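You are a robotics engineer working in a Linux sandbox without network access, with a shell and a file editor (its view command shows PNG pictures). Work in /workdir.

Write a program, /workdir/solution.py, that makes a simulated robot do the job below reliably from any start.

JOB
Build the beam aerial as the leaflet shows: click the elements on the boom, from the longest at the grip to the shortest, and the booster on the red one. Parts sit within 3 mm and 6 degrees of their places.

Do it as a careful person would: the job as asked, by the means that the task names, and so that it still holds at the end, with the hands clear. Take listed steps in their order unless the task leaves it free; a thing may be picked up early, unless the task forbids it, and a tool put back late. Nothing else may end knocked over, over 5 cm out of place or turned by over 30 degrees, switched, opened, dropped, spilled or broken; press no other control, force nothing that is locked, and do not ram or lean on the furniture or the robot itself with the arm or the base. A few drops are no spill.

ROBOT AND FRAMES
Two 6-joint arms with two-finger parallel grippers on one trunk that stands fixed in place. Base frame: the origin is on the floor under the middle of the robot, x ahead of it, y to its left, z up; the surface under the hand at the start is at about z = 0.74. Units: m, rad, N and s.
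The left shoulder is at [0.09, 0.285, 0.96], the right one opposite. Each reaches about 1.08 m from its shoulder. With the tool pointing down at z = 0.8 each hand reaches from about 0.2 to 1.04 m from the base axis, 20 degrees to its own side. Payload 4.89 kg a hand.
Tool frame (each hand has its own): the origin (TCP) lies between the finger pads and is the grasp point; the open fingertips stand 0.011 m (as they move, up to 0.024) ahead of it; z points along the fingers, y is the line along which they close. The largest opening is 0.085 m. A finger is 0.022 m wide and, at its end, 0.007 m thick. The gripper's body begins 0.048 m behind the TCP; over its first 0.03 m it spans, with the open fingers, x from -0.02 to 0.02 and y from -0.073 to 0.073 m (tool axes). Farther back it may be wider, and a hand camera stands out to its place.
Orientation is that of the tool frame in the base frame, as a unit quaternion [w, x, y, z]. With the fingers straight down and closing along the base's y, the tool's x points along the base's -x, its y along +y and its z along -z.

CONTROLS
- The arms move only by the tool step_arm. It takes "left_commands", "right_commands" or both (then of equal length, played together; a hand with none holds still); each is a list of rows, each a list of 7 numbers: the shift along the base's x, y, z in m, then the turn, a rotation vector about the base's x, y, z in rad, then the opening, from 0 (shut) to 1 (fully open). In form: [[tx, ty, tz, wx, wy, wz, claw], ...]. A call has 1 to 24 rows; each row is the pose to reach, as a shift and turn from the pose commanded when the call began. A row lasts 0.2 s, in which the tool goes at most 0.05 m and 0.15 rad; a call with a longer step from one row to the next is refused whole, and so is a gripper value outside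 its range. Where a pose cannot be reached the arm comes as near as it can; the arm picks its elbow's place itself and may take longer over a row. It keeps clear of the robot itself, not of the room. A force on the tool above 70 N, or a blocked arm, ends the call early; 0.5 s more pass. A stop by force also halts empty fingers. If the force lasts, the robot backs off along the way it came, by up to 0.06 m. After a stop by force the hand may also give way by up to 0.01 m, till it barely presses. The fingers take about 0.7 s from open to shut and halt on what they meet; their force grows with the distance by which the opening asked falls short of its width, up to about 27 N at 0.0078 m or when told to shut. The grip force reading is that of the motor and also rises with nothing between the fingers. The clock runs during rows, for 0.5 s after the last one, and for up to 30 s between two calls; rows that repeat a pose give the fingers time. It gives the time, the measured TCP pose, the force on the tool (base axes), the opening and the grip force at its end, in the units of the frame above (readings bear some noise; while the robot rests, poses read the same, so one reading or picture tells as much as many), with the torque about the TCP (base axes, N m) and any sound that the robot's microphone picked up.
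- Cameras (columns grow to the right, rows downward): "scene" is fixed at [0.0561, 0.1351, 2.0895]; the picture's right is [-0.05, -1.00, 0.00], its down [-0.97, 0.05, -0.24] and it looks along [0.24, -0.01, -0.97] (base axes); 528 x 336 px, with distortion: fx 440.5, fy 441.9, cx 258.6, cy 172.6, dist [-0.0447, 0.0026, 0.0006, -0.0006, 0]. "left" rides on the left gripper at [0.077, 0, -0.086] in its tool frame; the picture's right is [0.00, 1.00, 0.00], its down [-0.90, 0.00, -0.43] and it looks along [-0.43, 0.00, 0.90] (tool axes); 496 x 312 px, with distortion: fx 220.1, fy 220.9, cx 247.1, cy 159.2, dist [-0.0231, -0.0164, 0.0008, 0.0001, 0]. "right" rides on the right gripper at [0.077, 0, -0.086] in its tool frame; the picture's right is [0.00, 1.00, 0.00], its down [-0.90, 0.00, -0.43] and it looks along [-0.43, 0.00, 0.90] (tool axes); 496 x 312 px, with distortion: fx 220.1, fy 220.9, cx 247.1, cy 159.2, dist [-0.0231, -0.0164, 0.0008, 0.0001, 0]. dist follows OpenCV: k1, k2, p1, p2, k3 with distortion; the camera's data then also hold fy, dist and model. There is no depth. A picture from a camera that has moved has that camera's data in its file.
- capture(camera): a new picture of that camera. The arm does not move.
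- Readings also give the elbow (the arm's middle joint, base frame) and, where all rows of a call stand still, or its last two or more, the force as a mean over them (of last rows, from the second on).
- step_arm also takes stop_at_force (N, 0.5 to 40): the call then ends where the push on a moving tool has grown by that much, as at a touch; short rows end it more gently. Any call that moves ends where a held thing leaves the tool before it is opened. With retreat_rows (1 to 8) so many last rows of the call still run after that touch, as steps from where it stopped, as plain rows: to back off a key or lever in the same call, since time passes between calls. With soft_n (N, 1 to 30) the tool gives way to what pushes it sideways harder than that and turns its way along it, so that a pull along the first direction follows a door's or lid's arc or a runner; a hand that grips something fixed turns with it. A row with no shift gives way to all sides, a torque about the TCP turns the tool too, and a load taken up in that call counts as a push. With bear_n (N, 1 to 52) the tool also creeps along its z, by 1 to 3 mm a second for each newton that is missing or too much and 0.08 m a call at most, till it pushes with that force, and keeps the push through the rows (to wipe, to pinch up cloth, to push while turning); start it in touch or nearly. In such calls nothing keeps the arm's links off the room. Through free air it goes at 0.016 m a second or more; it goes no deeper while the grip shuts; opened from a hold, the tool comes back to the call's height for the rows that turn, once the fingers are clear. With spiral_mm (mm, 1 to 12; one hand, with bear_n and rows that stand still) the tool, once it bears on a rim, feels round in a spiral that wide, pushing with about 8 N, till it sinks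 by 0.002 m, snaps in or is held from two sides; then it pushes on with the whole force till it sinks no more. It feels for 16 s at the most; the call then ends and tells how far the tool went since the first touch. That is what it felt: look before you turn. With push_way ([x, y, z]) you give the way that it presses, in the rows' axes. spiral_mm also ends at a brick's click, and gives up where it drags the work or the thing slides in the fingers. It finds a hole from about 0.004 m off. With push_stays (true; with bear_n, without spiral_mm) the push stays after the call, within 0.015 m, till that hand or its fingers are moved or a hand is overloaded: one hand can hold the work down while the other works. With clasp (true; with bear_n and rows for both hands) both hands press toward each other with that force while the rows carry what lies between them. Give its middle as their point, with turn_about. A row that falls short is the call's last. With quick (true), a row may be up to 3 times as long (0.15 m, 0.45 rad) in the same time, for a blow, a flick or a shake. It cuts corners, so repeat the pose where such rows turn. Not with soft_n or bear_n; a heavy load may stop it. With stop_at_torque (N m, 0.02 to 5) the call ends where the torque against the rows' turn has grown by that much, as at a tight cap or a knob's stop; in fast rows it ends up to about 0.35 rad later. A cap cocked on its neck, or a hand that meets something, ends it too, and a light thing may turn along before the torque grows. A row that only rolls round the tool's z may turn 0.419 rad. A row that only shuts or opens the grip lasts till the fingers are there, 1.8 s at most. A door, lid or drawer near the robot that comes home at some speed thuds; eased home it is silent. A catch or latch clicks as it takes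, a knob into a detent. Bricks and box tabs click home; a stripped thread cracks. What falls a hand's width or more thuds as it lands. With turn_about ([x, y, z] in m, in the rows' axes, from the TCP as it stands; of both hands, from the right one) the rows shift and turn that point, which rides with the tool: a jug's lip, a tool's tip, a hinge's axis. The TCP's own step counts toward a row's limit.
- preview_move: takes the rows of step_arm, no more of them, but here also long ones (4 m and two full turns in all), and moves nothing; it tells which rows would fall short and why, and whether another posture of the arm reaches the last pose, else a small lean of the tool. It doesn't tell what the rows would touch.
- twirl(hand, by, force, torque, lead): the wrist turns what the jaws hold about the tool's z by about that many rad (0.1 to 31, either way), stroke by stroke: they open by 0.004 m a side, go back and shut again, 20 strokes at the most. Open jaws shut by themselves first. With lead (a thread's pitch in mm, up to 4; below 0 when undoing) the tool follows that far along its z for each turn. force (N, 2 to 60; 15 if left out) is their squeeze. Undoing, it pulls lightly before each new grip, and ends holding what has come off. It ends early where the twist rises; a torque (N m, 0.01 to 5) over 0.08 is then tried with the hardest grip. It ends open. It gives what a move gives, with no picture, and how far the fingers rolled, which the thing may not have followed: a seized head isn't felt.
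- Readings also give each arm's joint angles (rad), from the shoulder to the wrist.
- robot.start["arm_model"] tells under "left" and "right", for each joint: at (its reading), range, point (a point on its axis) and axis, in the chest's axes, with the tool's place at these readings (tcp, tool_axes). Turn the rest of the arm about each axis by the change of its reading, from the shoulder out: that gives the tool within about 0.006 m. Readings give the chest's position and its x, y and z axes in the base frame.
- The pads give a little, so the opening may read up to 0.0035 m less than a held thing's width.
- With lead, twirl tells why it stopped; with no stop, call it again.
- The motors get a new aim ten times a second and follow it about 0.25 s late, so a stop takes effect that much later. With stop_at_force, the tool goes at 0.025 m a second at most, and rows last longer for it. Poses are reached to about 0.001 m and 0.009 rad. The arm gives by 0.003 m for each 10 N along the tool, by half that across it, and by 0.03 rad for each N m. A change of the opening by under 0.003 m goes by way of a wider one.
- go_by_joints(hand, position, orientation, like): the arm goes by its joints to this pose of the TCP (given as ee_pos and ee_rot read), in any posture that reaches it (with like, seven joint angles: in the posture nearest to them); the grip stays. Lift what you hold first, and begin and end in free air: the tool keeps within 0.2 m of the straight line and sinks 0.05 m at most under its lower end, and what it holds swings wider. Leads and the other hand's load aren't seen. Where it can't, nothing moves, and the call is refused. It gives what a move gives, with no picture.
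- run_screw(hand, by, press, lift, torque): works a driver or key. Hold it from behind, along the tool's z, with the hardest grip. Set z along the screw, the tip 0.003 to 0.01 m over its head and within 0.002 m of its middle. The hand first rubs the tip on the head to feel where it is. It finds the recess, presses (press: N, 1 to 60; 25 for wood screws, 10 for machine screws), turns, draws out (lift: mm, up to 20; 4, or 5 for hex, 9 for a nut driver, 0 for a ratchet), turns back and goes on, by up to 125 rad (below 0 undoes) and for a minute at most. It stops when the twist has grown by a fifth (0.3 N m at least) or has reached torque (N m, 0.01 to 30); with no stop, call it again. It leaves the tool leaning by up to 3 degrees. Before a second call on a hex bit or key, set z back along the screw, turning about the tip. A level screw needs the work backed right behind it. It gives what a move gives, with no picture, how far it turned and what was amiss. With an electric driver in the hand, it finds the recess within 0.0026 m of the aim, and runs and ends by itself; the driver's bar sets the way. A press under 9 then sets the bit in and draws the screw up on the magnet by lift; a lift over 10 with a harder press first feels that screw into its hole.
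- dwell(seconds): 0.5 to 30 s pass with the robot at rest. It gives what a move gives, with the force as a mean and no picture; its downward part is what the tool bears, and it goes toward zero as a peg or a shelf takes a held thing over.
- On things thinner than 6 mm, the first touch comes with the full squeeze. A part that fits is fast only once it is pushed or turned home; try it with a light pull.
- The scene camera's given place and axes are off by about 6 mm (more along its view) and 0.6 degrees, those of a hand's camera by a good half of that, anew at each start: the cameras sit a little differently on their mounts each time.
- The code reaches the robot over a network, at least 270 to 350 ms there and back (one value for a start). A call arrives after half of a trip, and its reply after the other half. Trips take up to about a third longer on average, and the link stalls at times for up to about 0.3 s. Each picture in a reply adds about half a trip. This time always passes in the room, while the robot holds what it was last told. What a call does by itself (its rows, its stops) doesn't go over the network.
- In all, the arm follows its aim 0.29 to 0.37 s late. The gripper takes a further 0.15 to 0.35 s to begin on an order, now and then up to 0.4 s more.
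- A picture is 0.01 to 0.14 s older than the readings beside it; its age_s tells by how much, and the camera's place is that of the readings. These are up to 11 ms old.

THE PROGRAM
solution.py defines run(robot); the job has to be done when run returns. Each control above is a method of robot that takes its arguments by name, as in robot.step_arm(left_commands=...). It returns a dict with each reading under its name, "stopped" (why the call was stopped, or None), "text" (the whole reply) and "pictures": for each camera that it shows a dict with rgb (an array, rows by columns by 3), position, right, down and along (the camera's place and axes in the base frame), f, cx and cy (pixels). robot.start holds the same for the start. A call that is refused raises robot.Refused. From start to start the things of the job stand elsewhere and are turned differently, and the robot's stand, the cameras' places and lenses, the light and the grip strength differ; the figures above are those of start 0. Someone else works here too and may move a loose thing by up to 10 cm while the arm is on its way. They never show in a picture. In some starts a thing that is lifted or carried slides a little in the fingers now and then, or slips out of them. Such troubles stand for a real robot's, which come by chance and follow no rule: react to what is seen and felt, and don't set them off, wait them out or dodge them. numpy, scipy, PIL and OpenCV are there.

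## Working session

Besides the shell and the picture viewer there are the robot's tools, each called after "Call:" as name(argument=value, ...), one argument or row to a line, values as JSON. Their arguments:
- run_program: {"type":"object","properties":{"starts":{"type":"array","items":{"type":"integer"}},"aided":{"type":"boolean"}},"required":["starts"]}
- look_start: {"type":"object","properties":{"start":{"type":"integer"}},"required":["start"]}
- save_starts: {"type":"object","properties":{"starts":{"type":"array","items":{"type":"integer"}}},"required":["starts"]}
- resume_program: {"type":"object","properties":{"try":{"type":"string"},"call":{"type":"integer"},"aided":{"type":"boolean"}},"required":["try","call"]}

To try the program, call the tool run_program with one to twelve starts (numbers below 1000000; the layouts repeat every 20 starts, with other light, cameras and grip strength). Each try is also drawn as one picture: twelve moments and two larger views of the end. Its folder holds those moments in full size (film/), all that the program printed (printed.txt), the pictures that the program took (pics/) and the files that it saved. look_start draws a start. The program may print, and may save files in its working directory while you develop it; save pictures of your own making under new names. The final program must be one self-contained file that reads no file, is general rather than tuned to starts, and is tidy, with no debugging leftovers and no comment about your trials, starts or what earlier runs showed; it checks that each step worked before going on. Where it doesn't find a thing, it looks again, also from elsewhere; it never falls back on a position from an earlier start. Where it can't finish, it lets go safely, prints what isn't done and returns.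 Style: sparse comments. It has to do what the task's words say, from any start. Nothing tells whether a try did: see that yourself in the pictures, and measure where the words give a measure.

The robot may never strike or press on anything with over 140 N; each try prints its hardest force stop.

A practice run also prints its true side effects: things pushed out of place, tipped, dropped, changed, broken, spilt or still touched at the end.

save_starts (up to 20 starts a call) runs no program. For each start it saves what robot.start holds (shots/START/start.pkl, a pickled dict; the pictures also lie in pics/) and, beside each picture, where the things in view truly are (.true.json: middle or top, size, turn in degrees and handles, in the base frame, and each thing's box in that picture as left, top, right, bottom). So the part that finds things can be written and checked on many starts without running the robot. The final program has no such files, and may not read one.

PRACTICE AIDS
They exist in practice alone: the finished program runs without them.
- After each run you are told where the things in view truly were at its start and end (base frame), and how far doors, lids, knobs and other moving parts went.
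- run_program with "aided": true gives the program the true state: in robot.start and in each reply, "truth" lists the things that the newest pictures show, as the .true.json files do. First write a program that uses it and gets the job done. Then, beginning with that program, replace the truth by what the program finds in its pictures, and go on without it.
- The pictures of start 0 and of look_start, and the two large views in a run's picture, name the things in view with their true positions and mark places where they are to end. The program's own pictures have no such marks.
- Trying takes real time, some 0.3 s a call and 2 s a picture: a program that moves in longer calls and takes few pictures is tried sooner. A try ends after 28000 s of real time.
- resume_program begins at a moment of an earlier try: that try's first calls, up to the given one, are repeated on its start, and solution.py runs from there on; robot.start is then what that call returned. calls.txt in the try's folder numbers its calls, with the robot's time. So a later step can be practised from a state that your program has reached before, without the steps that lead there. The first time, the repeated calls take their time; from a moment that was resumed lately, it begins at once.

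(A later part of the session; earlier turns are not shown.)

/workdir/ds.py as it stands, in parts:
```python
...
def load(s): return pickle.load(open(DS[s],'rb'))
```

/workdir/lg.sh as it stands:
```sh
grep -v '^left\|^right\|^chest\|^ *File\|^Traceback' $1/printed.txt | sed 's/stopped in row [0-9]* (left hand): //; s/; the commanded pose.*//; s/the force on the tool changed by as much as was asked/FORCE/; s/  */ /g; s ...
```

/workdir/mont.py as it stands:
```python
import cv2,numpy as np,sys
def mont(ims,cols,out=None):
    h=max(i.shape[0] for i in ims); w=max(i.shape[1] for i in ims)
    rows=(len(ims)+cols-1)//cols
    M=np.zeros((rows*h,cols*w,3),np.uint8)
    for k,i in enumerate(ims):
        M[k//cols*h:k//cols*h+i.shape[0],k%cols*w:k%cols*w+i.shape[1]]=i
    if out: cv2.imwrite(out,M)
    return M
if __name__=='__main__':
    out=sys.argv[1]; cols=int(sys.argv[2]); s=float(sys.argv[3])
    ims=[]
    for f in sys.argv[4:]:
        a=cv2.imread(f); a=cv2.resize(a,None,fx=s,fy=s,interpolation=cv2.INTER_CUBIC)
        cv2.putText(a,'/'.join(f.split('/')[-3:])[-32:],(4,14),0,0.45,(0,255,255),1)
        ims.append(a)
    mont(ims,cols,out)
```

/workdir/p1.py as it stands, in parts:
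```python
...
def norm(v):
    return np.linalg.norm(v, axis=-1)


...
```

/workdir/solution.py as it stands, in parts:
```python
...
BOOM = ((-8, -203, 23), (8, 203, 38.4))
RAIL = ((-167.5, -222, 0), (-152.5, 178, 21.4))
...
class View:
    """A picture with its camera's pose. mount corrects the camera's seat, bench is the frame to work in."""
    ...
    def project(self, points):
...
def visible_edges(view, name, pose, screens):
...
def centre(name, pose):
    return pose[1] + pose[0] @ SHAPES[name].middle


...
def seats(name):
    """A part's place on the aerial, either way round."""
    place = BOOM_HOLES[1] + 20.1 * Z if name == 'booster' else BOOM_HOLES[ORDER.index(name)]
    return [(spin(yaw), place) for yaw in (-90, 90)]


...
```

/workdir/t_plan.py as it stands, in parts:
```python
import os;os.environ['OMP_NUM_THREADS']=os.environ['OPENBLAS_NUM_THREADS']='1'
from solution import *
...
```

Call:
run_program(
  starts=[40,44,46,47,48,51],
  aided=true,
)

```text
start 40: the program ran to its end; ended at 3498 s after 2463 calls; force stops 0; side effects: none; picture: runs/015_start40/film.png
truly, at the start (base frame, m): black element middle [0.38, 0.058, 0.764], turned -91.0 degrees; red element middle [0.33, 0.249, 0.755], turned -180.0 degrees; orange element middle [0.314, -0.062, 0.753], turned -53.0 degrees; yellow element middle [0.404, 0.325, 0.753], turned 134.0 degrees; green element middle [0.321, 0.077, 0.753], turned -115.0 degrees; blue element middle [0.332, 0.039, 0.754], turned -35.0 degrees; white element middle [0.471, 0.194, 0.753], turned 162.0 degrees; signal booster middle [0.443, -0.138, 0.757], turned 58.0 degrees; leaflet middle [0.705, 0.237, 0.873], turned -82.0 degrees; green plug middle [0.504, -0.3, 0.746], turned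 -90.0 degrees; green plug middle [0.504, -0.352, 0.746], turned -90.0 degrees; aerial boom middle [0.54, 0.113, 0.771], turned -90.0 degrees; green lead middle [0.38, -0.326, 0.743]; black plug middle [0.502, -0.412, 0.746], turned -90.0 degrees
truly, at the end (base frame, m): black element middle [0.54, 0.235, 0.782], turned -90.0 degrees; red element middle [0.33, 0.249, 0.755], turned -180.0 degrees; orange element middle [0.314, -0.062, 0.753], turned -53.0 degrees; yellow element middle [0.404, 0.325, 0.753], turned 134.0 degrees; green element middle [0.321, 0.077, 0.753], turned -115.0 degrees; blue element middle [0.332, 0.039, 0.754], turned -35.0 degrees; white element middle [0.471, 0.194, 0.753], turned 162.0 degrees; signal booster middle [0.443, -0.138, 0.757], turned 58.0 degrees; black plug middle [0.502, -0.464, 0.746], turned -90.0 degrees; black plug middle [0.502, -0.412, 0.746], turned -90.0 degrees; green plug middle [0.504, -0.352, 0.746], turned -90.0 degrees; leaflet middle [0.705, 0.237, 0.873], turned -82.0 degrees; aerial boom middle [0.54, 0.113, 0.771], turned -90.0 degrees; black lead middle [0.38, -0.438, 0.743]; green plug middle [0.504, -0.3, 0.746], turned -90.0 degrees; wiring chart middle [0.829, -0.49, 0.903], turned -90.0 degrees
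                                                                                                                                                                                                                                                                                                                                                                                                                                                                                                                                                                                                                                                                                                                                                                                                                                                                                                                                                                                                                                                                                                                                                                                                                                                                                                                                                                                                                                                                                                                                                                                                                                                                                                                                                                                                                                                                                                                                                                                                                                                                                                                                                                                                                                                                                                                                                                                                                                                                                                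                                                                                                  .

start 44: the program ran to its end; ended at 742 s after 485 calls; force stops 0; side effects: none; picture: runs/015_start44/film.png
truly, at the start (base frame, m): black element middle [0.28, 0.054, 0.753], turned 93.0 degrees; red element middle [0.33, 0.214, 0.766], turned -90.0 degrees; orange element middle [0.385, -0.071, 0.753], turned -167.0 degrees; yellow element middle [0.3, 0.337, 0.749], turned -39.0 degrees; green element middle [0.422, 0.101, 0.753], turned -125.0 degrees; blue element middle [0.33, 0.006, 0.764], turned -90.0 degrees; white element middle [0.33, 0.162, 0.764], turned -90.0 degrees; signal booster middle [0.342, -0.154, 0.757], turned 93.0 degrees; leaflet middle [0.63, 0.118, 0.873], turned -91.0 degrees; green plug middle [0.454, -0.3, 0.746], turned -90.0 degrees; aerial boom middle [0.49, 0.113, 0.771], turned -90.0 degrees; green plug middle [0.454, -0.352, 0.746], turned -90.0 degrees; black plug middle [0.452, -0.412, 0.746], turned -90.0 degrees; wiring chart middle [0.779, -0.49, 0.903], turned -90.0 degrees
truly, at the end (base frame, m): black element middle [0.49, 0.235, 0.782], turned 90.0 degrees; red element middle [0.49, 0.185, 0.784], turned -90.0 degrees; orange element middle [0.49, 0.133, 0.782], turned -90.0 degrees; yellow element middle [0.49, 0.081, 0.782], turned -90.0 degrees; green element middle [0.49, 0.029, 0.782], turned -90.0 degrees; blue element middle [0.49, -0.023, 0.782], turned -90.0 degrees; white element middle [0.49, -0.075, 0.782], turned -90.0 degrees; signal booster middle [0.49, 0.185, 0.807], turned 90.0 degrees; aerial boom middle [0.49, 0.113, 0.771], turned -90.0 degrees; leaflet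 middle [0.63, 0.118, 0.873], turned -91.0 degrees; black plug middle [0.452, -0.464, 0.746], turned -90.0 degrees; black plug middle [0.452, -0.412, 0.746], turned -90.0 degrees; wiring chart middle [0.779, -0.49, 0.903], turned -90.0 degrees; green plug middle [0.454, -0.352, 0.746], turned -90.0 degrees; green plug middle [0.454, -0.3, 0.746], turned -90.0 degrees; black lead middle [0.33, -0.438, 0.743]
                                                                                                                                                                                                                                                                                                                                                                                                                                                                                                                                                                                                                                                                                                                                                                                                                                                                                                                                                                                                                                                                                                                                                                                                                                                                                                                                                                                                                                                                                                                                                                                                                                                                                                                                                                                                                                                                                                                                                                                                                                                                     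                                                                                                                                                                                                                                                                                                                                                                                                                                                                                                                             .

start 46: the program ran to its end; ended at 803 s after 524 calls; force stops 0; side effects: none; picture: runs/015_start46/film.png
truly, at the start (base frame, m): black element middle [0.231, 0.054, 0.753], turned 12.0 degrees; red element middle [0.422, 0.217, 0.755], turned 16.0 degrees; orange element middle [0.394, -0.021, 0.753], turned 53.0 degrees; yellow element middle [0.287, 0.34, 0.749], turned 115.0 degrees; green element middle [0.379, 0.077, 0.753], turned 95.0 degrees; blue element middle [0.283, 0.038, 0.753], turned 5.0 degrees; white element middle [0.273, 0.164, 0.753], turned 106.0 degrees; signal booster middle [0.264, -0.077, 0.757], turned 19.0 degrees; leaflet middle [0.722, 0.143, 0.873], turned -97.0 degrees; aerial boom middle [0.49, 0.113, 0.771], turned -90.0 degrees; green plug middle [0.454, -0.3, 0.746], turned -90.0 degrees
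truly, at the end (base frame, m): black element middle [0.49, 0.235, 0.782], turned 90.0 degrees; red element middle [0.49, 0.185, 0.784], turned 90.0 degrees; orange element middle [0.49, 0.133, 0.782], turned 90.0 degrees; yellow element middle [0.49, 0.081, 0.782], turned 90.0 degrees; green element middle [0.49, 0.029, 0.782], turned 90.0 degrees; blue element middle [0.49, -0.023, 0.782], turned 90.0 degrees; white element middle [0.49, -0.075, 0.782], turned 90.0 degrees; signal booster middle [0.49, 0.185, 0.807], turned 90.0 degrees; aerial boom middle [0.49, 0.113, 0.771], turned -90.0 degrees; leaflet middle [0.722, 0.143, 0.873], turned -97.0 degrees; black plug middle [0.452, -0.464, 0.746], turned -90.0 degrees; black plug middle [0.452, -0.412, 0.746], turned -90.0 degrees; wiring chart middle [0.779, -0.49, 0.903], turned -90.0 degrees; green plug middle [0.454, -0.352, 0.746], turned -90.0 degrees; green plug middle [0.454, -0.3, 0.746], turned -90.0 degrees; black lead middle [0.33, -0.438, 0.743]
                                                                                                                                                                                                                                                                                                                                                                                                                                                                                                                                                                                                                                                                                                                                                                                                                                                                                                                                                                                                                                                                                                                                                                                                                                                                                                                                                                                                                         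                                                                                                                                                                                                                                                                                                                                                                                                                                                                                                                                                                                                                                                                                                                                                                                                                                                                                                                                                                                                                                                                                                                                                                         .

start 47: the program ran to its end; ended at 3540 s after 2464 calls; force stops 0; side effects: none; picture: runs/015_start47/film.png
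truly, at the start (base frame, m): black element middle [0.269, 0.027, 0.753], turned 14.0 degrees; red element middle [0.33, 0.214, 0.766], turned -90.0 degrees; orange element middle [0.27, -0.121, 0.753], turned 4.0 degrees; yellow element middle [0.269, 0.286, 0.753], turned 116.0 degrees; green element middle [0.39, 0.104, 0.753], turned -25.0 degrees; blue element middle [0.399, -0.025, 0.753], turned -94.0 degrees; white element middle [0.243, 0.153, 0.753], turned 102.0 degrees; signal booster middle [0.37, -0.161, 0.757], turned -147.0 degrees; leaflet middle [0.725, 0.099, 0.873], turned -104.0 degrees; green plug middle [0.454, -0.3, 0.746], turned -90.0 degrees; aerial boom middle [0.49, 0.113, 0.771], turned -90.0 degrees; green plug middle [0.454, -0.352, 0.746], turned -90.0 degrees; green lead middle [0.33, -0.326, 0.743]; black plug middle [0.452, -0.412, 0.746], turned -90.0 degrees
truly, at the end (base frame, m): black element middle [0.49, 0.235, 0.782], turned 90.0 degrees; red element middle [0.33, 0.214, 0.766], turned -90.0 degrees; orange element middle [0.27, -0.121, 0.753], turned 4.0 degrees; yellow element middle [0.269, 0.286, 0.753], turned 116.0 degrees; green element middle [0.39, 0.104, 0.753], turned -25.0 degrees; blue element middle [0.399, -0.025, 0.753], turned -94.0 degrees; white element middle [0.243, 0.153, 0.753], turned 102.0 degrees; signal booster middle [0.37, -0.161, 0.757], turned -147.0 degrees; black plug middle [0.452, -0.464, 0.746], turned -90.0 degrees; wiring chart middle [0.779, -0.49, 0.903], turned -90.0 degrees; black plug middle [0.452, -0.412, 0.746], turned -90.0 degrees; green plug middle [0.454, -0.352, 0.746], turned -90.0 degrees; aerial boom middle [0.49, 0.113, 0.771], turned -90.0 degrees; green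 plug middle [0.454, -0.3, 0.746], turned -90.0 degrees; black lead middle [0.33, -0.438, 0.743]; green lead middle [0.33, -0.326, 0.743]
                                                                                                                                                                                                                                                                                                                                                                                                                                                                                                                                                                                                                                                                                                                                                                                                                                                                                                                                                                                                                                                                                                                                                                                                                                                                                                                                                                                                                                                                                                                                                                                                                                                                                                                                                                                                                                                                                                                                                                                                                                                                                                                                                                                                                                                                                                                                                      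                                                                                                                                                                                                                                            .

start 48: the program ran to its end; ended at 751 s after 511 calls; force stops 0; side effects: none; picture: runs/015_start48/film.png
truly, at the start (base frame, m): black element middle [0.43, 0.058, 0.764], turned -90.0 degrees; red element middle [0.489, 0.228, 0.755], turned -84.0 degrees; orange element middle [0.387, -0.009, 0.756], turned 171.0 degrees; yellow element middle [0.357, 0.27, 0.753], turned -89.0 degrees; green element middle [0.48, 0.106, 0.753], turned -81.0 degrees; blue element middle [0.43, 0.007, 0.764], turned -95.0 degrees; white element middle [0.356, 0.166, 0.753], turned 41.0 degrees; signal booster middle [0.343, -0.132, 0.757], turned 56.0 degrees; aerial boom middle [0.59, 0.113, 0.771], turned -90.0 degrees; leaflet middle [0.763, 0.025, 0.873], turned -99.0 degrees; green plug middle [0.554, -0.3, 0.746], turned -90.0 degrees; green plug middle [0.554, -0.352, 0.746], turned -90.0 degrees; green lead middle [0.43, -0.326, 0.743]
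truly, at the end (base frame, m): black element middle [0.59, 0.235, 0.782], turned -90.0 degrees; red element middle [0.59, 0.185, 0.784], turned -90.0 degrees; orange element middle [0.59, 0.133, 0.782], turned -90.0 degrees; yellow element middle [0.59, 0.081, 0.782], turned -90.0 degrees; green element middle [0.59, 0.029, 0.782], turned -90.0 degrees; blue element middle [0.59, -0.023, 0.782], turned -90.0 degrees; white element middle [0.59, -0.075, 0.782], turned 90.0 degrees; signal booster middle [0.59, 0.185, 0.807], turned 90.0 degrees; aerial boom middle [0.59, 0.113, 0.771], turned -90.0 degrees; leaflet middle [0.763, 0.025, 0.873], turned -99.0 degrees; black plug middle [0.552, -0.464, 0.746], turned -90.0 degrees; black plug middle [0.552, -0.412, 0.746], turned -90.0 degrees; black lead middle [0.43, -0.438, 0.743]; green plug middle [0.554, -0.352, 0.746], turned -90.0 degrees; green lead middle [0.43, -0.326, 0.743]; green plug middle [0.554, -0.3, 0.746], turned -90.0 degrees
                                                                                                                                                                                                                                                                                                                                                                                                                                                                                                                                                                                                                                                                                                                                                                                                                                                                                                                                                                                                                                                                                                                                                                                                                                                                                                                                                                                                                                           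                                                                                                                                                                                                                                                                                                                                                                                                                                                                                                                                                                                                                                                                                                                                                                                                                                                                                                                                                                                                                                                                                                                                                       .

start 51: the program ran to its end; ended at 3622 s after 2452 calls; force stops 0; side effects: none; picture: runs/015_start51/film.png
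truly, at the start (base frame, m): black element middle [0.43, 0.058, 0.764], turned -90.0 degrees; red element middle [0.43, 0.214, 0.766], turned -90.0 degrees; orange element middle [0.43, -0.046, 0.764], turned -90.0 degrees; yellow element middle [0.386, 0.306, 0.753], turned 144.0 degrees; green element middle [0.473, 0.091, 0.755], turned 147.0 degrees; blue element middle [0.478, -0.005, 0.753], turned -89.0 degrees; white element middle [0.364, 0.175, 0.753], turned 90.0 degrees; signal booster middle [0.496, -0.109, 0.757], turned 170.0 degrees; aerial boom middle [0.59, 0.113, 0.771], turned -90.0 degrees; green plug middle [0.554, -0.3, 0.746], turned -90.0 degrees; leaflet middle [0.794, 0.212, 0.873], turned -103.0 degrees; green plug middle [0.554, -0.352, 0.746], turned -90.0 degrees; green lead middle [0.43, -0.326, 0.743]; black plug middle [0.552, -0.412, 0.746], turned -90.0 degrees
truly, at the end (base frame, m): black element middle [0.59, 0.235, 0.782], turned -90.0 degrees; red element middle [0.43, 0.214, 0.766], turned -90.0 degrees; orange element middle [0.43, -0.046, 0.764], turned -90.0 degrees; yellow element middle [0.386, 0.306, 0.753], turned 144.0 degrees; green element middle [0.473, 0.091, 0.755], turned 147.0 degrees; blue element middle [0.478, -0.005, 0.753], turned -89.0 degrees; white element middle [0.364, 0.175, 0.753], turned 90.0 degrees; signal booster middle [0.496, -0.109, 0.757], turned 170.0 degrees; black plug middle [0.552, -0.464, 0.746], turned -90.0 degrees; black plug middle [0.552, -0.412, 0.746], turned -90.0 degrees; black lead middle [0.43, -0.438, 0.743]; green plug middle [0.554, -0.352, 0.746], turned -90.0 degrees; aerial boom middle [0.59, 0.113, 0.771], turned -90.0 degrees; green lead middle [0.43,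 -0.326, 0.743]; green plug middle [0.554, -0.3, 0.746], turned -90.0 degrees; leaflet middle [0.794, 0.212, 0.873], turned -103.0 degrees
                                                                                                                                                                                                                                                                                                                                                                                                                                                                                                                                                                                                                                                                                                                                                                                                                                                                                                                                                                                                                                                                                                                                                                                                                                                                                                                                                                                                                                                                                                                                                                                                                                                                                                                                                                                                                                                                                                                                                                                                                                                                                                                                                                                                                                                                                                                                                     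                                                                                                                                                                                                                                             .
```

```bash
cd /workdir; sh lg.sh runs/015_start40 | grep -v search | head -40 | cut -c1-130; for s in 47 51; do sh lg.sh runs/015_start$s | grep -v search | sed -n '4,14p' | cut -c1-130; done
```

```text
[78s p14] inspect black 72 [0.42 0.44 0.42] [-159.9 -54.9 21.3] [89 0 0] ERR [-0.1 -0.4 -0.2] 0
[78s p14] seat black cost 1.6 w 17.8 12.0 lean 8 8 to [ 0. 122. 38.] [90 0 0] out [ 0. 0. 40.]
[84s p15] hover 0.41
[102s p16] gripped 18.0 17.8 [-159.9 -55. 21.4] [90 0 0] ERR [-0.1 0.5 -1.1] 0
[109s p17] over seat [ 1.5 121.9 70.7] [90 0 0] ERR [-0.8 0.5 -0.9] -1
 . step_arm ['heard: snap'] None
[127s p17] touched -0.21 1 [-0.7 -0.2 3.7]
[144s p20] inspect black 33 [0.31 0.33 0.27] [ 0.1 122.9 38.7] [90 0 -1] ERR [-0.2 0.4 -0.8] 1
Trying again: the black part wasn't found.
Trying again: the black part wasn't found.
Trying again: the black part wasn't found.
Trying again: the black part wasn't found.
Trying again: the black part wasn't found.
Trying again: the black part wasn't found.
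[2419s p562] inspect black 15 [0.17 0.21 0.23] [ 73.3 147.5 -7.9] [ 3 -5 -5] ERR [ 72.8 25.3 -47.4] 7
Trying again: the black part wasn't found.
Trying again: the black part wasn't found.
Trying again: the black part wasn't found.
Stopped: the black part couldn't be fitted.
Not done: black, red, orange, yellow, green, blue, white, booster.
real 4855 cpu 1232 seated [] .
[103s p16] gripped 18.1 17.8 [-220.8 -85. 10.4] [14 0 -2] ERR [ 0.2 0.2 -1.4] 1
[111s p17] over seat [ -0.3 122.7 70.1] [90 0 0] ERR [-0.4 0.2 -0.8] -1
[141s p17] touched 1.17 0 [-0.5 0.5 3.1]
 . step_arm ['heard: snap'] None
[142s p17] pressed -0.13 1 [-1.6 0.4 3.3]
[159s p20] inspect black 34 [0.36 0.32 0.26] [ 0.6 121.7 38.4] [90 0 1] ERR [ 0.5 -0.7 -1.4] 1
Trying again: the black part wasn't found.
Trying again: the black part wasn't found.
Trying again: the black part wasn't found.
Trying again: the black part wasn't found.
Trying again: the black part wasn't found.
[104s p16] gripped 18.1 17.8 [-159.7 -54.6 21.9] [90 0 0] ERR [ 0.2 -0.5 -0.8] 1
[111s p17] over seat [ 0.4 123.4 70.2] [90 0 0] ERR [ 0.4 -0.4 -0.5] 0
[124s p17] touched 1.46 0 [0.3 0.5 3.6]
 . step_arm ['heard: snap'] None
[127s p17] pressed 0.56 1 [-0.4 0.6 3.8]
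[145s p20] inspect black 34 [0.31 0.33 0.31] [ 0.2 122.1 38.5] [90 0 -1] ERR [ 0.1 -0.8 -1.1] 1
Trying again: the black part wasn't found.
Trying again: the black part wasn't found.
Trying again: the black part wasn't found.
Trying again: the black part wasn't found.
Trying again: the black part wasn't found.
```

```bash
cd /workdir && cat > lv.py <<'E'
import os;os.environ['OMP_NUM_THREADS']=os.environ['OPENBLAS_NUM_THREADS']='1'
from solution import *
import solution,pickle
from mont import mont
np.set_printoptions(suppress=True,linewidth=200,precision=2)
class Log:
    def __init__(s,run):
        s.P,s.mount,s.bench,s.white=pickle.load(open(f'runs/{run}/log.pkl','rb'))
    def view(s,k):
        p=s.P[k-1];return View(p[0],s.mount,s.bench,s.white,p[2]>80)
    def truth(s,k,n):
        for t in s.P[k-1][6] or ():
            if n in t['name'].split() and ('element' in t['name'] or n=='booster'): return t
def draw(view,name,pose,half=70,s=2.2,label=None,screens=(BOOM,RAIL),paint=False):
    uv=view.project(centre(name,pose));M=np.array([[-s,0,s*half+s*uv[0]],[0,-s,s*half+s*uv[1]]])
    src=np.ascontiguousarray(view.picture['rgb'][:,:,::-1]) if not paint else cv2.cvtColor((view.paint(name)[...,3]*255).astype(np.uint8),cv2.COLOR_GRAY2BGR)
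    im=cv2.warpAffine(src,M,(int(2*half*s),)*2,flags=cv2.INTER_CUBIC)
    at,out,inner=visible_edges(view,name,pose,screens)[:3]
    for q,i in zip(view.project(at)@M[:,:2].T+M[:,2],inner): cv2.circle(im,tuple(int(c) for c in np.clip(q*16,-1e6,1e6)),12,(255,0,255) if i else (255,255,0),-1,cv2.LINE_AA,4)
    if label: cv2.putText(im,label,(2,12),0,0.4,(255,255,255))
    return im
E
python3 - <<'E'
from lv import *
L=Log('015_start40')
ims=[]
for paint in (False,True):
  for k in (18,19,20):
    ims.append(draw(L.view(k),'black',seats('black')[0],80,2.3,paint=paint))
mont(ims,3,'v/a.png')
E
for s in 44 46 48; do sh lg.sh runs/015_start$s | grep -v "search\|hover\|gripped\| seat [a-z]* cost 0" | cut -c1-125 | grep -v "snap'\] None"| sed 's/\[[^]]*\] \[[^]]*\] ERR/ERR/' | tr '\n' '|' ; echo; done
```

```text
[82s p14] inspect black 87 [0.51 0.47 0.45] ERR [ 0.3 0.9 -0.6] -1|[115s p17] over seat ERR [ 0.3 -0.3 -0.5] 0|[132s p17] touched 0.25 1 [-0.9 0.7 2.7]|[150s p20] inspect black 73 [0.46 0.43 0.43] ERR [ 0.2 0.6 -1.3] 2|[162s p23] inspect red 106 [0.52 0.55 0.53] ERR [0.6 0.2 0. ] 0|[185s p26] over seat ERR [ 0.4 0.3 -0.4] 0|[197s p26] touched 0.61 1 [-0.9 1.3 3.7]|[215s p29] inspect red 117 [0.59 0.6 0.55] ERR [ 0. -0. -1.2] 0|[227s p32] inspect orange 122 [0.73 0.64 0.56] ERR [ 0.8 0.4 -0.2] 2|[254s p35] over seat ERR [-0.6 -0.1 -1.3] 0|[273s p35] touched 0.07 1 [-1.3 0.2 4.3]|[290s p38] inspect orange 94 [0.63 0.58 0.51] ERR [ 0.5 0.7 -1. ] 0| . preview_move ["left hand would fall short: row 12 (row 12: the arm would meet the robot's body; short by 0.017 m and 5.149| . preview_move ['left hand would fall short: row 13, 14, 15, 16, 17 (row 13: joint 6 at its end (1 is at the shoulder); shor| . preview_move ['left hand would fall short: row 13, 14, 15, 16, 17, 18 (row 13: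 joint 6 at its end (1 is at the shoulder); | . preview_move ['left hand would fall short: row 14, 15, 16, 17, 18, 19 (row 14: joint 6 at its end (1 is at the shoulder); | . preview_move ['left hand would fall short: row 12, 13, 14, 15, 16 (row 12: joint 6 at its end (1 is at the shoulder); shor| . preview_move ['left hand would fall short: row 13, 14, 15, 16, 17, 18 (row 13: joint 6 at its end (1 is at the shoulder); | . preview_move ['left hand would fall short: row 14, 15, 16, 17, 18, 19 (row 14: joint 6 at its end (1 is at the shoulder); | . preview_move ['left hand would fall short: row 14, 15, 16, 17, 18, 19, 20 (row 14: joint 6 at its end (1 is at the shoulde| . preview_move ['left hand would fall short: row 12, 13, 14, 15, 16, 17 (row 12: joint 6 at its end (1 is at the shoulder); | . preview_move ['left hand would fall short: row 13, 14, 15, 16, 17, 18, 19 (row 13: joint 6 at its end (1 is at the shoulde| . preview_move ['left hand would fall short: row 13, 14, 15, 16, 17, 18, 19, 20 (row 13: joint 6 at its end (1 is at the sho| . preview_move ['left hand would fall short: row 14, 15, 16, 17, 18, 19, 20, 21 (row 14: joint 6 at its end (1 is at the sho| . preview_move ['left hand would fall short: row 13, 14, 15, 16, 17, 18 (row 13: joint 6 at its end (1 is at the shoulder); | . preview_move ['left hand would fall short: row 13, 14, 15, 16, 17, 18, 19 (row 13: joint 6 at its end (1 is at the shoulde| . preview_move ['left hand would fall short: row 13, 14, 15, 16, 17, 18, 19, 20 (row 13: joint 6 at its end (1 is at the sho| . preview_move ['left hand would fall short: row 14, 15, 16, 17, 18, 19, 20, 21 (row 14: joint 6 at its end (1 is at the sho|[309s p41] inspect yellow 122 [0.54 0.67 0.61] ERR [-0.2 -0.2 -0.5] 1|[309s p41] aside yellow cost 3.3 w 25.8 12.0 lean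 22 23 to [-85. 220. 9.] [-120 0 90] out [ 0. 0. 40.]|[361s p46] inspect yellow 92 [0.6 0.45 0.41] ERR [ 0.4 -0.1 -0.6] 2|[361s p46] seat yellow cost 5.0 w 25.8 12.0 lean 40 52 to [ 0. -32. 38.] [90 0 0] out [ 0. 0. 40.]| . preview_move ["left hand would fall short: row 7, 8, 9, 10, 11, 12, 13, 14, 15, 16, 17, 18, 19, 20 (row 7: the arm would m| . preview_move ["left hand would fall short: row 8, 9, 10, 11, 12, 13, 14, 15, 16, 17, 18, 19, 20, 21, 22 (row 8: the arm wo| . preview_move ["left hand would fall short: row 5, 6, 7, 8, 9, 10, 11, 12 (row 5: the arm would meet the robot's body; shor| . preview_move ["left hand would fall short: row 7, 8, 9, 10, 11, 12, 13 (row 7: the arm would meet the robot's body; short |[398s p49] over seat ERR [-0.2 0.7 -0.6] -2|[413s p49] touched 1.03 1 [-0.5 1.3 3.1]|[430s p52] inspect yellow 101 [0.61 0.58 0.59] ERR [ 0.5 0.3 -1.1] 1|[441s p55] inspect green 82 [0.48 0.48 0.56] ERR [ 0.7 0.5 -0.2] 2|[441s p55] seat green cost 1.0 w 17.8 12.0 lean 2 0 to [ 0. -84. 38.] [90 0 0] out [-20. 20. 28.]|[468s p58] over seat ERR [ 0.4 0.2 -0.8] -1|[480s p58] touched 0.16 1 [-0.4 -0.3 0. ]|[496s p61] inspect green 94 [0.55 0.57 0.57] ERR [ 0.7 0.5 -1.2] 1|[507s p64] inspect blue 98 [0.58 0.6 0.62] ERR [ 0.2 0.3 -0.3] 1|[535s p67] over seat ERR [ 1.6 0. -1.1] -1|[547s p67] touched 0.47 1 [1.8 0. 2.5]|[563s p70] inspect blue 91 [0.65 0.63 0.49] ERR [ 0. 0.6 -1.1] 0|[575s p73] inspect white 106 [0.55 0.73 0.75] ERR [ 0.2 0.3 -0.3] 0|[608s p76] over seat ERR [-0.3 -0.1 -0.7] 0|[625s p76] touched 0.22 1 [-0.5 0.2 2.9]|[641s p79] inspect white 87 [0.54 0.64 0.55] ERR [ 0.4 0.5 -0.9] 1|[652s p82] inspect booster 81 [0.41 0.47 0.48] ERR [ 0.8 0.1 -1. ] 1|[681s p85] over seat ERR [ 0.8 0.3 -0.4] -2|[695s p85] touched 0.83 1 [3.6 0.3 1. ]|[713s p88] inspect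 booster 78 [0.4 0.42 0.46] ERR [-0. 0.6 -0. ] 2|[738s p96] review black 58 ERR [ 0.1 0.9 -1.5] 2|[738s p96] review red 42 ERR [ 0.1 0.6 -1.1] 1|[738s p96] review orange 105 ERR [-0.4 0.6 -0.9] 0|[738s p96] review yellow 95 ERR [-0. 0.8 -1.2] 1|[738s p96] review green 92 ERR [-0.4 0.7 -1. ] 1|[738s p96] review blue 101 ERR [-0.4 0.8 -0.9] 1|[738s p96] review white 90 ERR [-0.4 0.6 -0.9] 1|[738s p96] review booster 57 ERR [ 0.2 0.5 -0.7] 1|The aerial is built.|real 854 cpu 80 seated ['black', 'red', 'orange', 'yellow', 'green', 'blue', 'white', 'booster'] .|
[80s p14] inspect black 41 [0.35 0.35 0.24] ERR [0.4 0.3 0.4] 5|[124s p17] over seat ERR [-0.5 -0. -0.2] -1|[139s p17] touched 0.09 1 [-0.9 -0.7 0.3]|[156s p20] inspect black 39 [0.38 0.31 0.32] ERR [-0.1 -0.2 -0.4] 0|[167s p23] inspect red 109 [0.57 0.54 0.54] ERR [-0.1 0.1 0.3] 1|[167s p23] seat red cost 2.8 w 24.0 12.0 lean 15 15 to [ 0. 72. 38.] [90 0 0] out [ 2. -10. 39.]|[196s p26] over seat ERR [ 0.3 0. -1.1] -1|[210s p26] touched -0.58 1 [-1.4 -0.4 4. ]|[228s p29] inspect red 117 [0.59 0.59 0.57] ERR [ 0.2 -0.2 -0.4] 0|[239s p32] inspect orange 122 [0.67 0.63 0.57] ERR [-0.1 0.1 0.3] 1|[267s p35] over seat ERR [-0.1 0.2 -1.4] -1|[286s p35] touched -0.82 1 [-0.4 -1.1 4. ]|[302s p38] inspect orange 107 [0.59 0.61 0.6 ] ERR [ 0. 0.2 -0.8] 1| . preview_move ['left hand would fall short: row 12, 13, 14, 15, 16, 17 (row 12: joint 6 at its end (1 is at the shoulder); | . preview_move ['left hand would fall short: row 13, 14, 15, 16, 17, 18, 19 (row 13: joint 6 at its end (1 is at the shoulde| . preview_move ['left hand would fall short: row 13, 14, 15, 16, 17, 18, 19, 20 (row 13: joint 6 at its end (1 is at the sho| . preview_move ['left hand would fall short: row 14, 15, 16, 17, 18, 19, 20, 21 (row 14: joint 6 at its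 end (1 is at the sho| . preview_move ['left hand would fall short: row 13, 14, 15, 16, 17, 18 (row 13: joint 6 at its end (1 is at the shoulder); | . preview_move ['left hand would fall short: row 13, 14, 15, 16, 17, 18, 19 (row 13: joint 6 at its end (1 is at the shoulde| . preview_move ['left hand would fall short: row 13, 14, 15, 16, 17, 18, 19, 20 (row 13: joint 6 at its end (1 is at the sho| . preview_move ['left hand would fall short: row 14, 15, 16, 17, 18, 19, 20, 21 (row 14: joint 6 at its end (1 is at the sho| . preview_move ["left hand would fall short: row 12 (row 12: the arm would meet the robot's body; short by 0.017 m and 5.114| . preview_move ['left hand would fall short: row 13, 14, 15, 16, 17 (row 13: joint 6 at its end (1 is at the shoulder); shor| . preview_move ['left hand would fall short: row 13, 14, 15, 16, 17 (row 13: joint 6 at its end (1 is at the shoulder); shor| . preview_move ['left hand would fall short: row 13, 14, 15, 16, 17, 18 (row 13: joint 6 at its end (1 is at the shoulder); | . preview_move ['left hand would fall short: row 13, 14, 15, 16 (row 13: joint 6 at its end (1 is at the shoulder); short by| . preview_move ['left hand would fall short: row 14, 15, 16, 17, 18 (row 14: joint 6 at its end (1 is at the shoulder); shor| . preview_move ['left hand would fall short: row 14, 15, 16, 17, 18 (row 14: joint 6 at its end (1 is at the shoulder); shor| . preview_move ['left hand would fall short: row 14, 15, 16, 17, 18, 19 (row 14: joint 6 at its end (1 is at the shoulder); |[320s p41] inspect yellow 108 [0.52 0.58 0.56] ERR [ 0.3 -0.4 -0.1] 0|[320s p41] aside yellow cost 3.4 w 25.8 12.0 lean 23 23 to [-85. 220. 9.] [-120 0 90] out [ 0. 0. 40.]|[375s p46] inspect yellow 99 [0.54 0.53 0.5 ] ERR [-0.3 -0.1 0.1] 1|[375s p46] seat yellow cost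 5.0 w 25.8 12.0 lean 39 52 to [ 0. -32. 38.] [90 0 0] out [ 0. 0. 40.]| . preview_move ["left hand would fall short: row 7, 8, 9, 10, 11, 12, 13, 14, 15, 16, 17, 18, 19, 20 (row 7: the arm would m| . preview_move ["left hand would fall short: row 8, 9, 10, 11, 12, 13, 14, 15, 16, 17, 18, 19, 20, 21, 22 (row 8: the arm wo| . preview_move ["left hand would fall short: row 5, 6, 7, 8, 9, 10, 11, 12 (row 5: the arm would meet the robot's body; shor| . preview_move ["left hand would fall short: row 7, 8, 9, 10, 11, 12, 13 (row 7: the arm would meet the robot's body; short |[412s p49] over seat ERR [-0.4 0.2 -0.1] -2|[427s p49] touched 0.61 1 [-0.1 1.5 4.7]|[445s p52] inspect yellow 98 [0.55 0.58 0.6 ] ERR [ 0.1 -0.2 -0.4] 0|[456s p55] inspect green 94 [0.57 0.6 0.6 ] ERR [ 0.4 -0.6 0.2] 0|[486s p58] over seat ERR [ 0.2 0. -0.3] -1|[503s p58] touched 0.11 1 [ 0.3 -0.9 2.4]|[519s p61] inspect green 94 [0.58 0.58 0.56] ERR [ 0.1 -0.2 -1.1] 2|[530s p64] inspect blue 89 [0.56 0.56 0.54] ERR [0.1 0.1 0.3] 2|[559s p67] over seat ERR [ 0.2 -0.2 -0. ] -2|[577s p67] touched -0.05 1 [-0.2 0.6 4.2]|[593s p70] inspect blue 111 [0.69 0.67 0.62] ERR [-0.5 -0.1 -0.6] 1|[605s p73] inspect white 106 [0.64 0.73 0.62] ERR [-0.6 -0.3 0.2] 0|[635s p76] over seat ERR [ 0.1 -0.5 0.2] 0|[652s p76] touched 0.27 1 [ 0. -0.1 3.2]|[668s p79] inspect white 101 [0.64 0.71 0.63] ERR [-0.1 -0.2 -0.5] 2|[679s p82] inspect booster 17 [0.41 0. 0.06] ERR [ 28.6 -234.9 4.2] 63|[718s p90] inspect booster 83 [0.59 0.5 0.53] ERR [ 0.7 -0.2 0.8] 3|[718s p90] seat booster cost 1.0 w 27.6 12.0 lean 14 15 to [ 0. 72. 58.] [90 0 0] out [ 0. 0. 40.]|[743s p93] over seat ERR [ 0.2 -0.3 0.2] -3|[759s p93] touched 0.68 1 [-2.3 -0.1 1.3]|[776s p96] inspect booster 103 [0.56 0.52 0.52] ERR [0.3 0. 0.4] 1|[799s p104] review black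 40 ERR [ 0.5 -0.3 -0.9] 2|[799s p104] review red 51 ERR [ 0.3 -0.3 -0.4] 1|[799s p104] review orange 98 ERR [ 0.1 -0.1 -0.4] 0|[799s p104] review yellow 96 ERR [ 0.2 -0.1 -0.5] 1|[799s p104] review green 95 ERR [ 0.5 -0.1 -0.8] 1|[799s p104] review blue 102 ERR [ 0. -0.1 -0.5] 1|[799s p104] review white 99 ERR [ 0.3 -0.3 -0.7] 2|[799s p104] review booster 86 ERR [ 0.6 -0.2 0.1] 2|The aerial is built.|real 907 cpu 99 seated ['black', 'red', 'orange', 'yellow', 'green', 'blue', 'white', 'booster'] .|
[78s p14] inspect black 135 [0.64 0.63 0.65] ERR [ 0.6 -0. -0.2] 1|[106s p17] over seat ERR [ 0. -0.5 -0.8] -1|[121s p17] touched -0.24 1 [-0.8 1.5 2.8]|[139s p20] inspect black 93 [0.53 0.53 0.47] ERR [ 0.5 -0.5 -1.1] 1|[149s p23] inspect red 116 [0.62 0.58 0.57] ERR [ 0.4 -0.1 -0.3] 1|[149s p23] seat red cost 1.2 w 24.0 12.0 lean 19 0 to [ 0. 72. 38.] [90 0 0] out [ 5. 12. 38.]|[180s p26] over seat ERR [0. 0.3 0.1] 0|[197s p26] touched 0.85 1 [-1.8 0.2 3.1]|[214s p29] inspect red 125 [0.61 0.64 0.59] ERR [ 0.9 -0.8 -1. ] 1|[226s p32] inspect orange 95 [0.62 0.45 0.42] ERR [ 1. 0.1 -1.2] 0|[238s p35] inspect blue 96 [0.53 0.56 0.6 ] ERR [ 0.2 -0.2 -0.1] 1|[238s p35] aside blue cost 2.4 w 17.8 12.0 lean 8 8 to [ -85. -100. 11.] [30 0 0] out [ 0. 0. 40.]|[289s p40] inspect orange 116 [0.49 0.6 0.65] ERR [ 0.9 0.1 -0.9] 0|[289s p40] seat orange cost 5.0 w 25.8 12.0 lean 41 52 to [ 0. 20. 38.] [90 0 0] out [ 0. 0. 40.]|[318s p43] over seat ERR [0. 0.5 0.4] 0|[332s p43] touched 0.67 1 [-1.1 1.5 3.7]|[350s p46] inspect orange 135 [0.65 0.7 0.71] ERR [ 0.4 -0.7 -1.1] 1| . preview_move ['left hand would fall short: row 23 (row 23: joint 6 at its end (1 is at the shoulder); short by 0.001 m and| . preview_move ['left hand would fall short: row 13 (row 13: joint 6 at its end (1 is at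 the shoulder); short by 0.006 m and| . preview_move ['left hand would fall short: row 13, 14 (row 13: joint 6 at its end (1 is at the shoulder); short by 0.002 m| . preview_move ['left hand would fall short: row 14, 15 (row 14: joint 6 at its end (1 is at the shoulder); short by 0.007 m| . preview_move ['left hand would fall short: row 12 (row 12: joint 6 at its end (1 is at the shoulder); short by 0.008 m and| . preview_move ['left hand would fall short: row 13 (row 13: joint 6 at its end (1 is at the shoulder); short by 0.007 m and| . preview_move ['left hand would fall short: row 13, 14 (row 13: joint 6 at its end (1 is at the shoulder); short by 0.008 m| . preview_move ['left hand would fall short: row 14, 15 (row 14: joint 6 at its end (1 is at the shoulder); short by 0.008 m| . preview_move ['left hand would fall short: row 13, 14 (row 13: joint 6 at its end (1 is at the shoulder); short by 0.002 m| . preview_move ['left hand would fall short: row 13, 14, 15 (row 13: joint 6 at its end (1 is at the shoulder); short by 0.0| . preview_move ['left hand would fall short: row 14, 15, 16 (row 14: joint 6 at its end (1 is at the shoulder); short by 0.0| . preview_move ['left hand would fall short: row 14, 15, 16, 17 (row 14: joint 6 at its end (1 is at the shoulder); short by| . preview_move ['left hand would fall short: row 12, 13, 14 (row 12: joint 6 at its end (1 is at the shoulder); short by 0.0| . preview_move ['left hand would fall short: row 13, 14, 15 (row 13: joint 6 at its end (1 is at the shoulder); short by 0.0| . preview_move ['left hand would fall short: row 13, 14, 15, 16 (row 13: joint 6 at its end (1 is at the shoulder); short by| . preview_move ['left hand would fall short: row 14, 15, 16, 17 (row 14: joint 6 at its end (1 is at the shoulder); short by|[367s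 p49] inspect yellow 126 [0.65 0.7 0.64] ERR [ 0.4 0.1 -0.1] 2|[400s p52] over seat ERR [ 1. -0.3 -0.4] -1|[417s p52] touched -0.13 1 [-1. 1.1 2.9]|[433s p55] inspect yellow 107 [0.64 0.61 0.54] ERR [ 0.5 -0.3 -1.2] 1|[444s p58] inspect green 85 [0.55 0.51 0.59] ERR [ 0.8 -0. -0.5] 0|[475s p61] over seat ERR [ 0.5 0.1 -0.6] -1|[488s p61] touched 0.2 1 [-0.7 -0.5 0.1]|[503s p64] inspect green 100 [0.61 0.56 0.59] ERR [ 0.3 -0.1 -1. ] 1|[514s p67] inspect blue 81 [0.5 0.51 0.48] ERR [ 0.8 -0. -0.2] 1|[548s p70] over seat ERR [ 0.4 -0.1 -0.7] -1|[564s p70] touched -0.23 1 [-1. 0.4 2.9]|[580s p73] inspect blue 100 [0.66 0.59 0.58] ERR [ 0.6 0.3 -1. ] 1|[591s p76] inspect white 114 [0.6 0.73 0.74] ERR [ 0.3 -0.2 -0.3] 1|[618s p79] over seat ERR [ 0.6 0.5 -1.1] -1|[637s p79] touched 0.02 1 [-0.4 0.4 3.1]|[652s p82] inspect white 105 [0.65 0.7 0.59] ERR [ 0.7 0.2 -1.1] 1|[663s p85] inspect booster 85 [0.49 0.54 0.4 ] ERR [ 0.5 0.2 -0.1] 2|[696s p88] over seat ERR [-0.9 -0.3 0.6] -1|[707s p88] touched 1.19 1 [-3.1 0.2 3. ]|[724s p91] inspect booster 97 [0.47 0.51 0.51] ERR [0.9 0.1 0.1] 1|[747s p99] review black 68 ERR [ 0.6 -0.1 -0.8] 0|[747s p99] review red 45 ERR [ 0.4 -0.2 -0.8] 1|[747s p99] review orange 106 ERR [ 0.6 -0.1 -0.9] 0|[747s p99] review yellow 111 ERR [ 0.7 -0.1 -0.8] 0|[747s p99] review green 101 ERR [ 0.6 0.1 -1.1] 1|[747s p99] review blue 98 ERR [ 0.6 -0.2 -0.9] 0|[747s p99] review white 93 ERR [ 0.8 -0.3 -1.2] 1|[747s p99] review booster 63 ERR [ 0.7 -0.1 -0.1] 1|The aerial is built.|real 834 cpu 80 seated ['black', 'red', 'orange', 'yellow', 'green', 'blue', 'white', 'booster'] .|
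```

View /workdir/v/a.png

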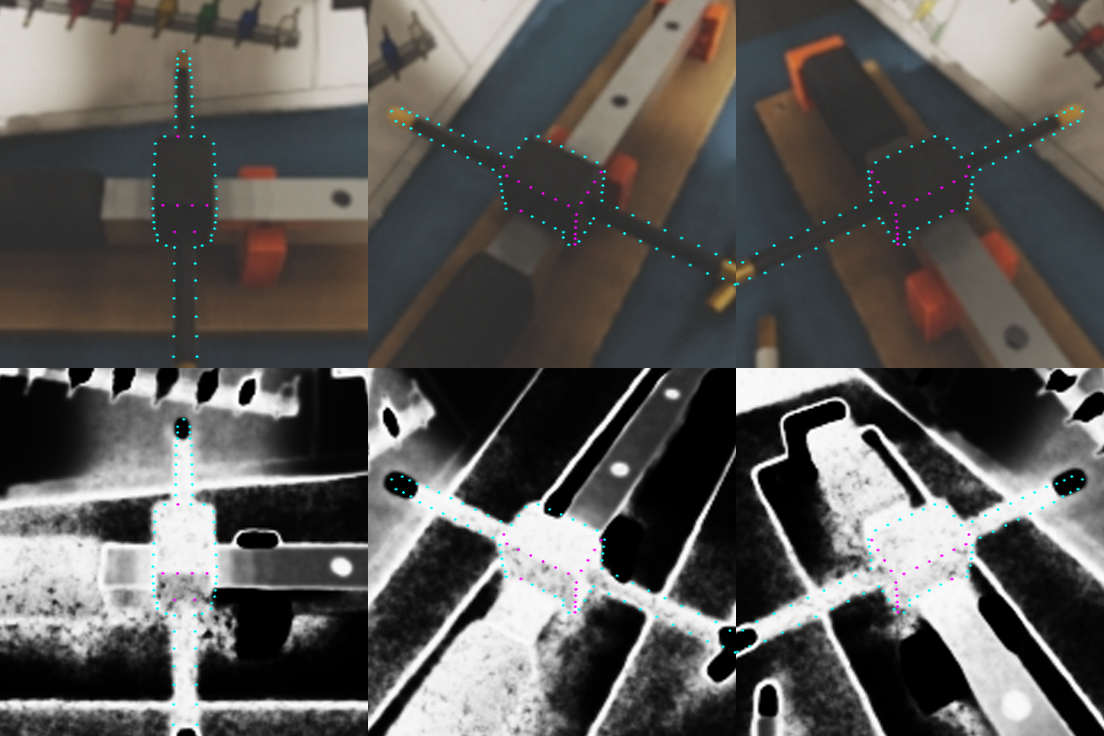

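```bash
cd /workdir
cat t_search.py | head -40; python3 - <<'E'
from lv import *
import glob
def stats(v):
    g=v.rgb.mean(2);lap=abs(cv2.Laplacian(g,-1));s=np.hypot(cv2.Sobel(g,-1,1,0),cv2.Sobel(g,-1,0,1))/8
    sl=norm(v.rgb[:,2:]-v.rgb[:,:-2])/2
    return [np.percentile(g,.5),np.median(g),np.percentile(g,95),np.median(sl),np.percentile(sl,90),np.percentile(sl,98)]
for r in sorted(glob.glob('runs/015*'))+['runs/013_start3']:
    try: L=Log(r[5:])
    except Exception as e: continue
    print(r,np.mean([stats(L.view(k)) for k in range(2,12)],0),np.mean([stats(L.view(k)) for k in (18,19,20)],0))
E
```

```text
from lab import *
import p1
C2=pickle.load(open('cal2.pkl','rb'));L=pickle.load(open('lab.pkl','rb'))
def err(n,pose,ref):
    a=min(np.degrees(norm(cv2.Rodrigues(pose[0].T@ref[0]@T)[0].ravel())) for T in (AXES,spin(180)))
    return norm(centre(n,pose)-centre(n,ref)),a
def job(s):
    S,T=load(s);m,b,w=C2[s];V=[View(x[1],m,b,w) for x in S[1:9]];o=[]
    for n in NAMES:
        t=time.time();p1.LOG.clear();sc,pose=search(V,n);ref=chain(inverse(b),L[s][n]);e=err(n,pose,ref)
        k=[i for i,l in enumerate(p1.LOG) if norm(centre(n,l[2])-centre(n,ref))<5];fa=max([l[0] for l in p1.LOG if norm(centre(n,l[2])-centre(n,ref))>25],default=0)
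        o.append(f"{n[:3]} {k[0] if k else '-'} {sc:.0f}/{fa:.0f}"+(f" !!{e[0]:.0f},{e[1]:.0f}" if e[0]>2 or e[1]>8 else ''))
    print(s,' | '.join(o),round(time.time()-t,1),flush=True)
if __name__=='__main__':
    from multiprocessing import Pool
    Pool(2).map(job,sorted(DS),1)
runs/015_start40 [ 44.81  95.03 171.06   0.99   8.74  27.34] [ 42.94  79.29 212.74   0.99   9.68  32.69]
runs/015_start44 [ 42.89  92.41 174.59   1.02   8.97  33.71] [ 40.44  84.16 194.17   1.    10.63  35.32]
runs/015_start46 [ 37.86  77.03 164.15   0.93   8.97  32.85] [ 37.51  62.94 199.76   0.89   7.41  29.57]
runs/015_start47 [ 47.33  79.94 173.47   0.95   9.19  34.81] [ 48.14  70.27 212.38   0.85   6.79  31.26]
runs/015_start48 [ 41.71  96.93 168.55   1.06   8.82  35.94] [ 41.65  83.93 196.02   0.94   8.09  33.2 ]
runs/015_start51 [ 37.49  91.32 163.51   1.     8.8   32.45] [ 37.48  70.28 202.07   0.9    7.41  30.91]
```

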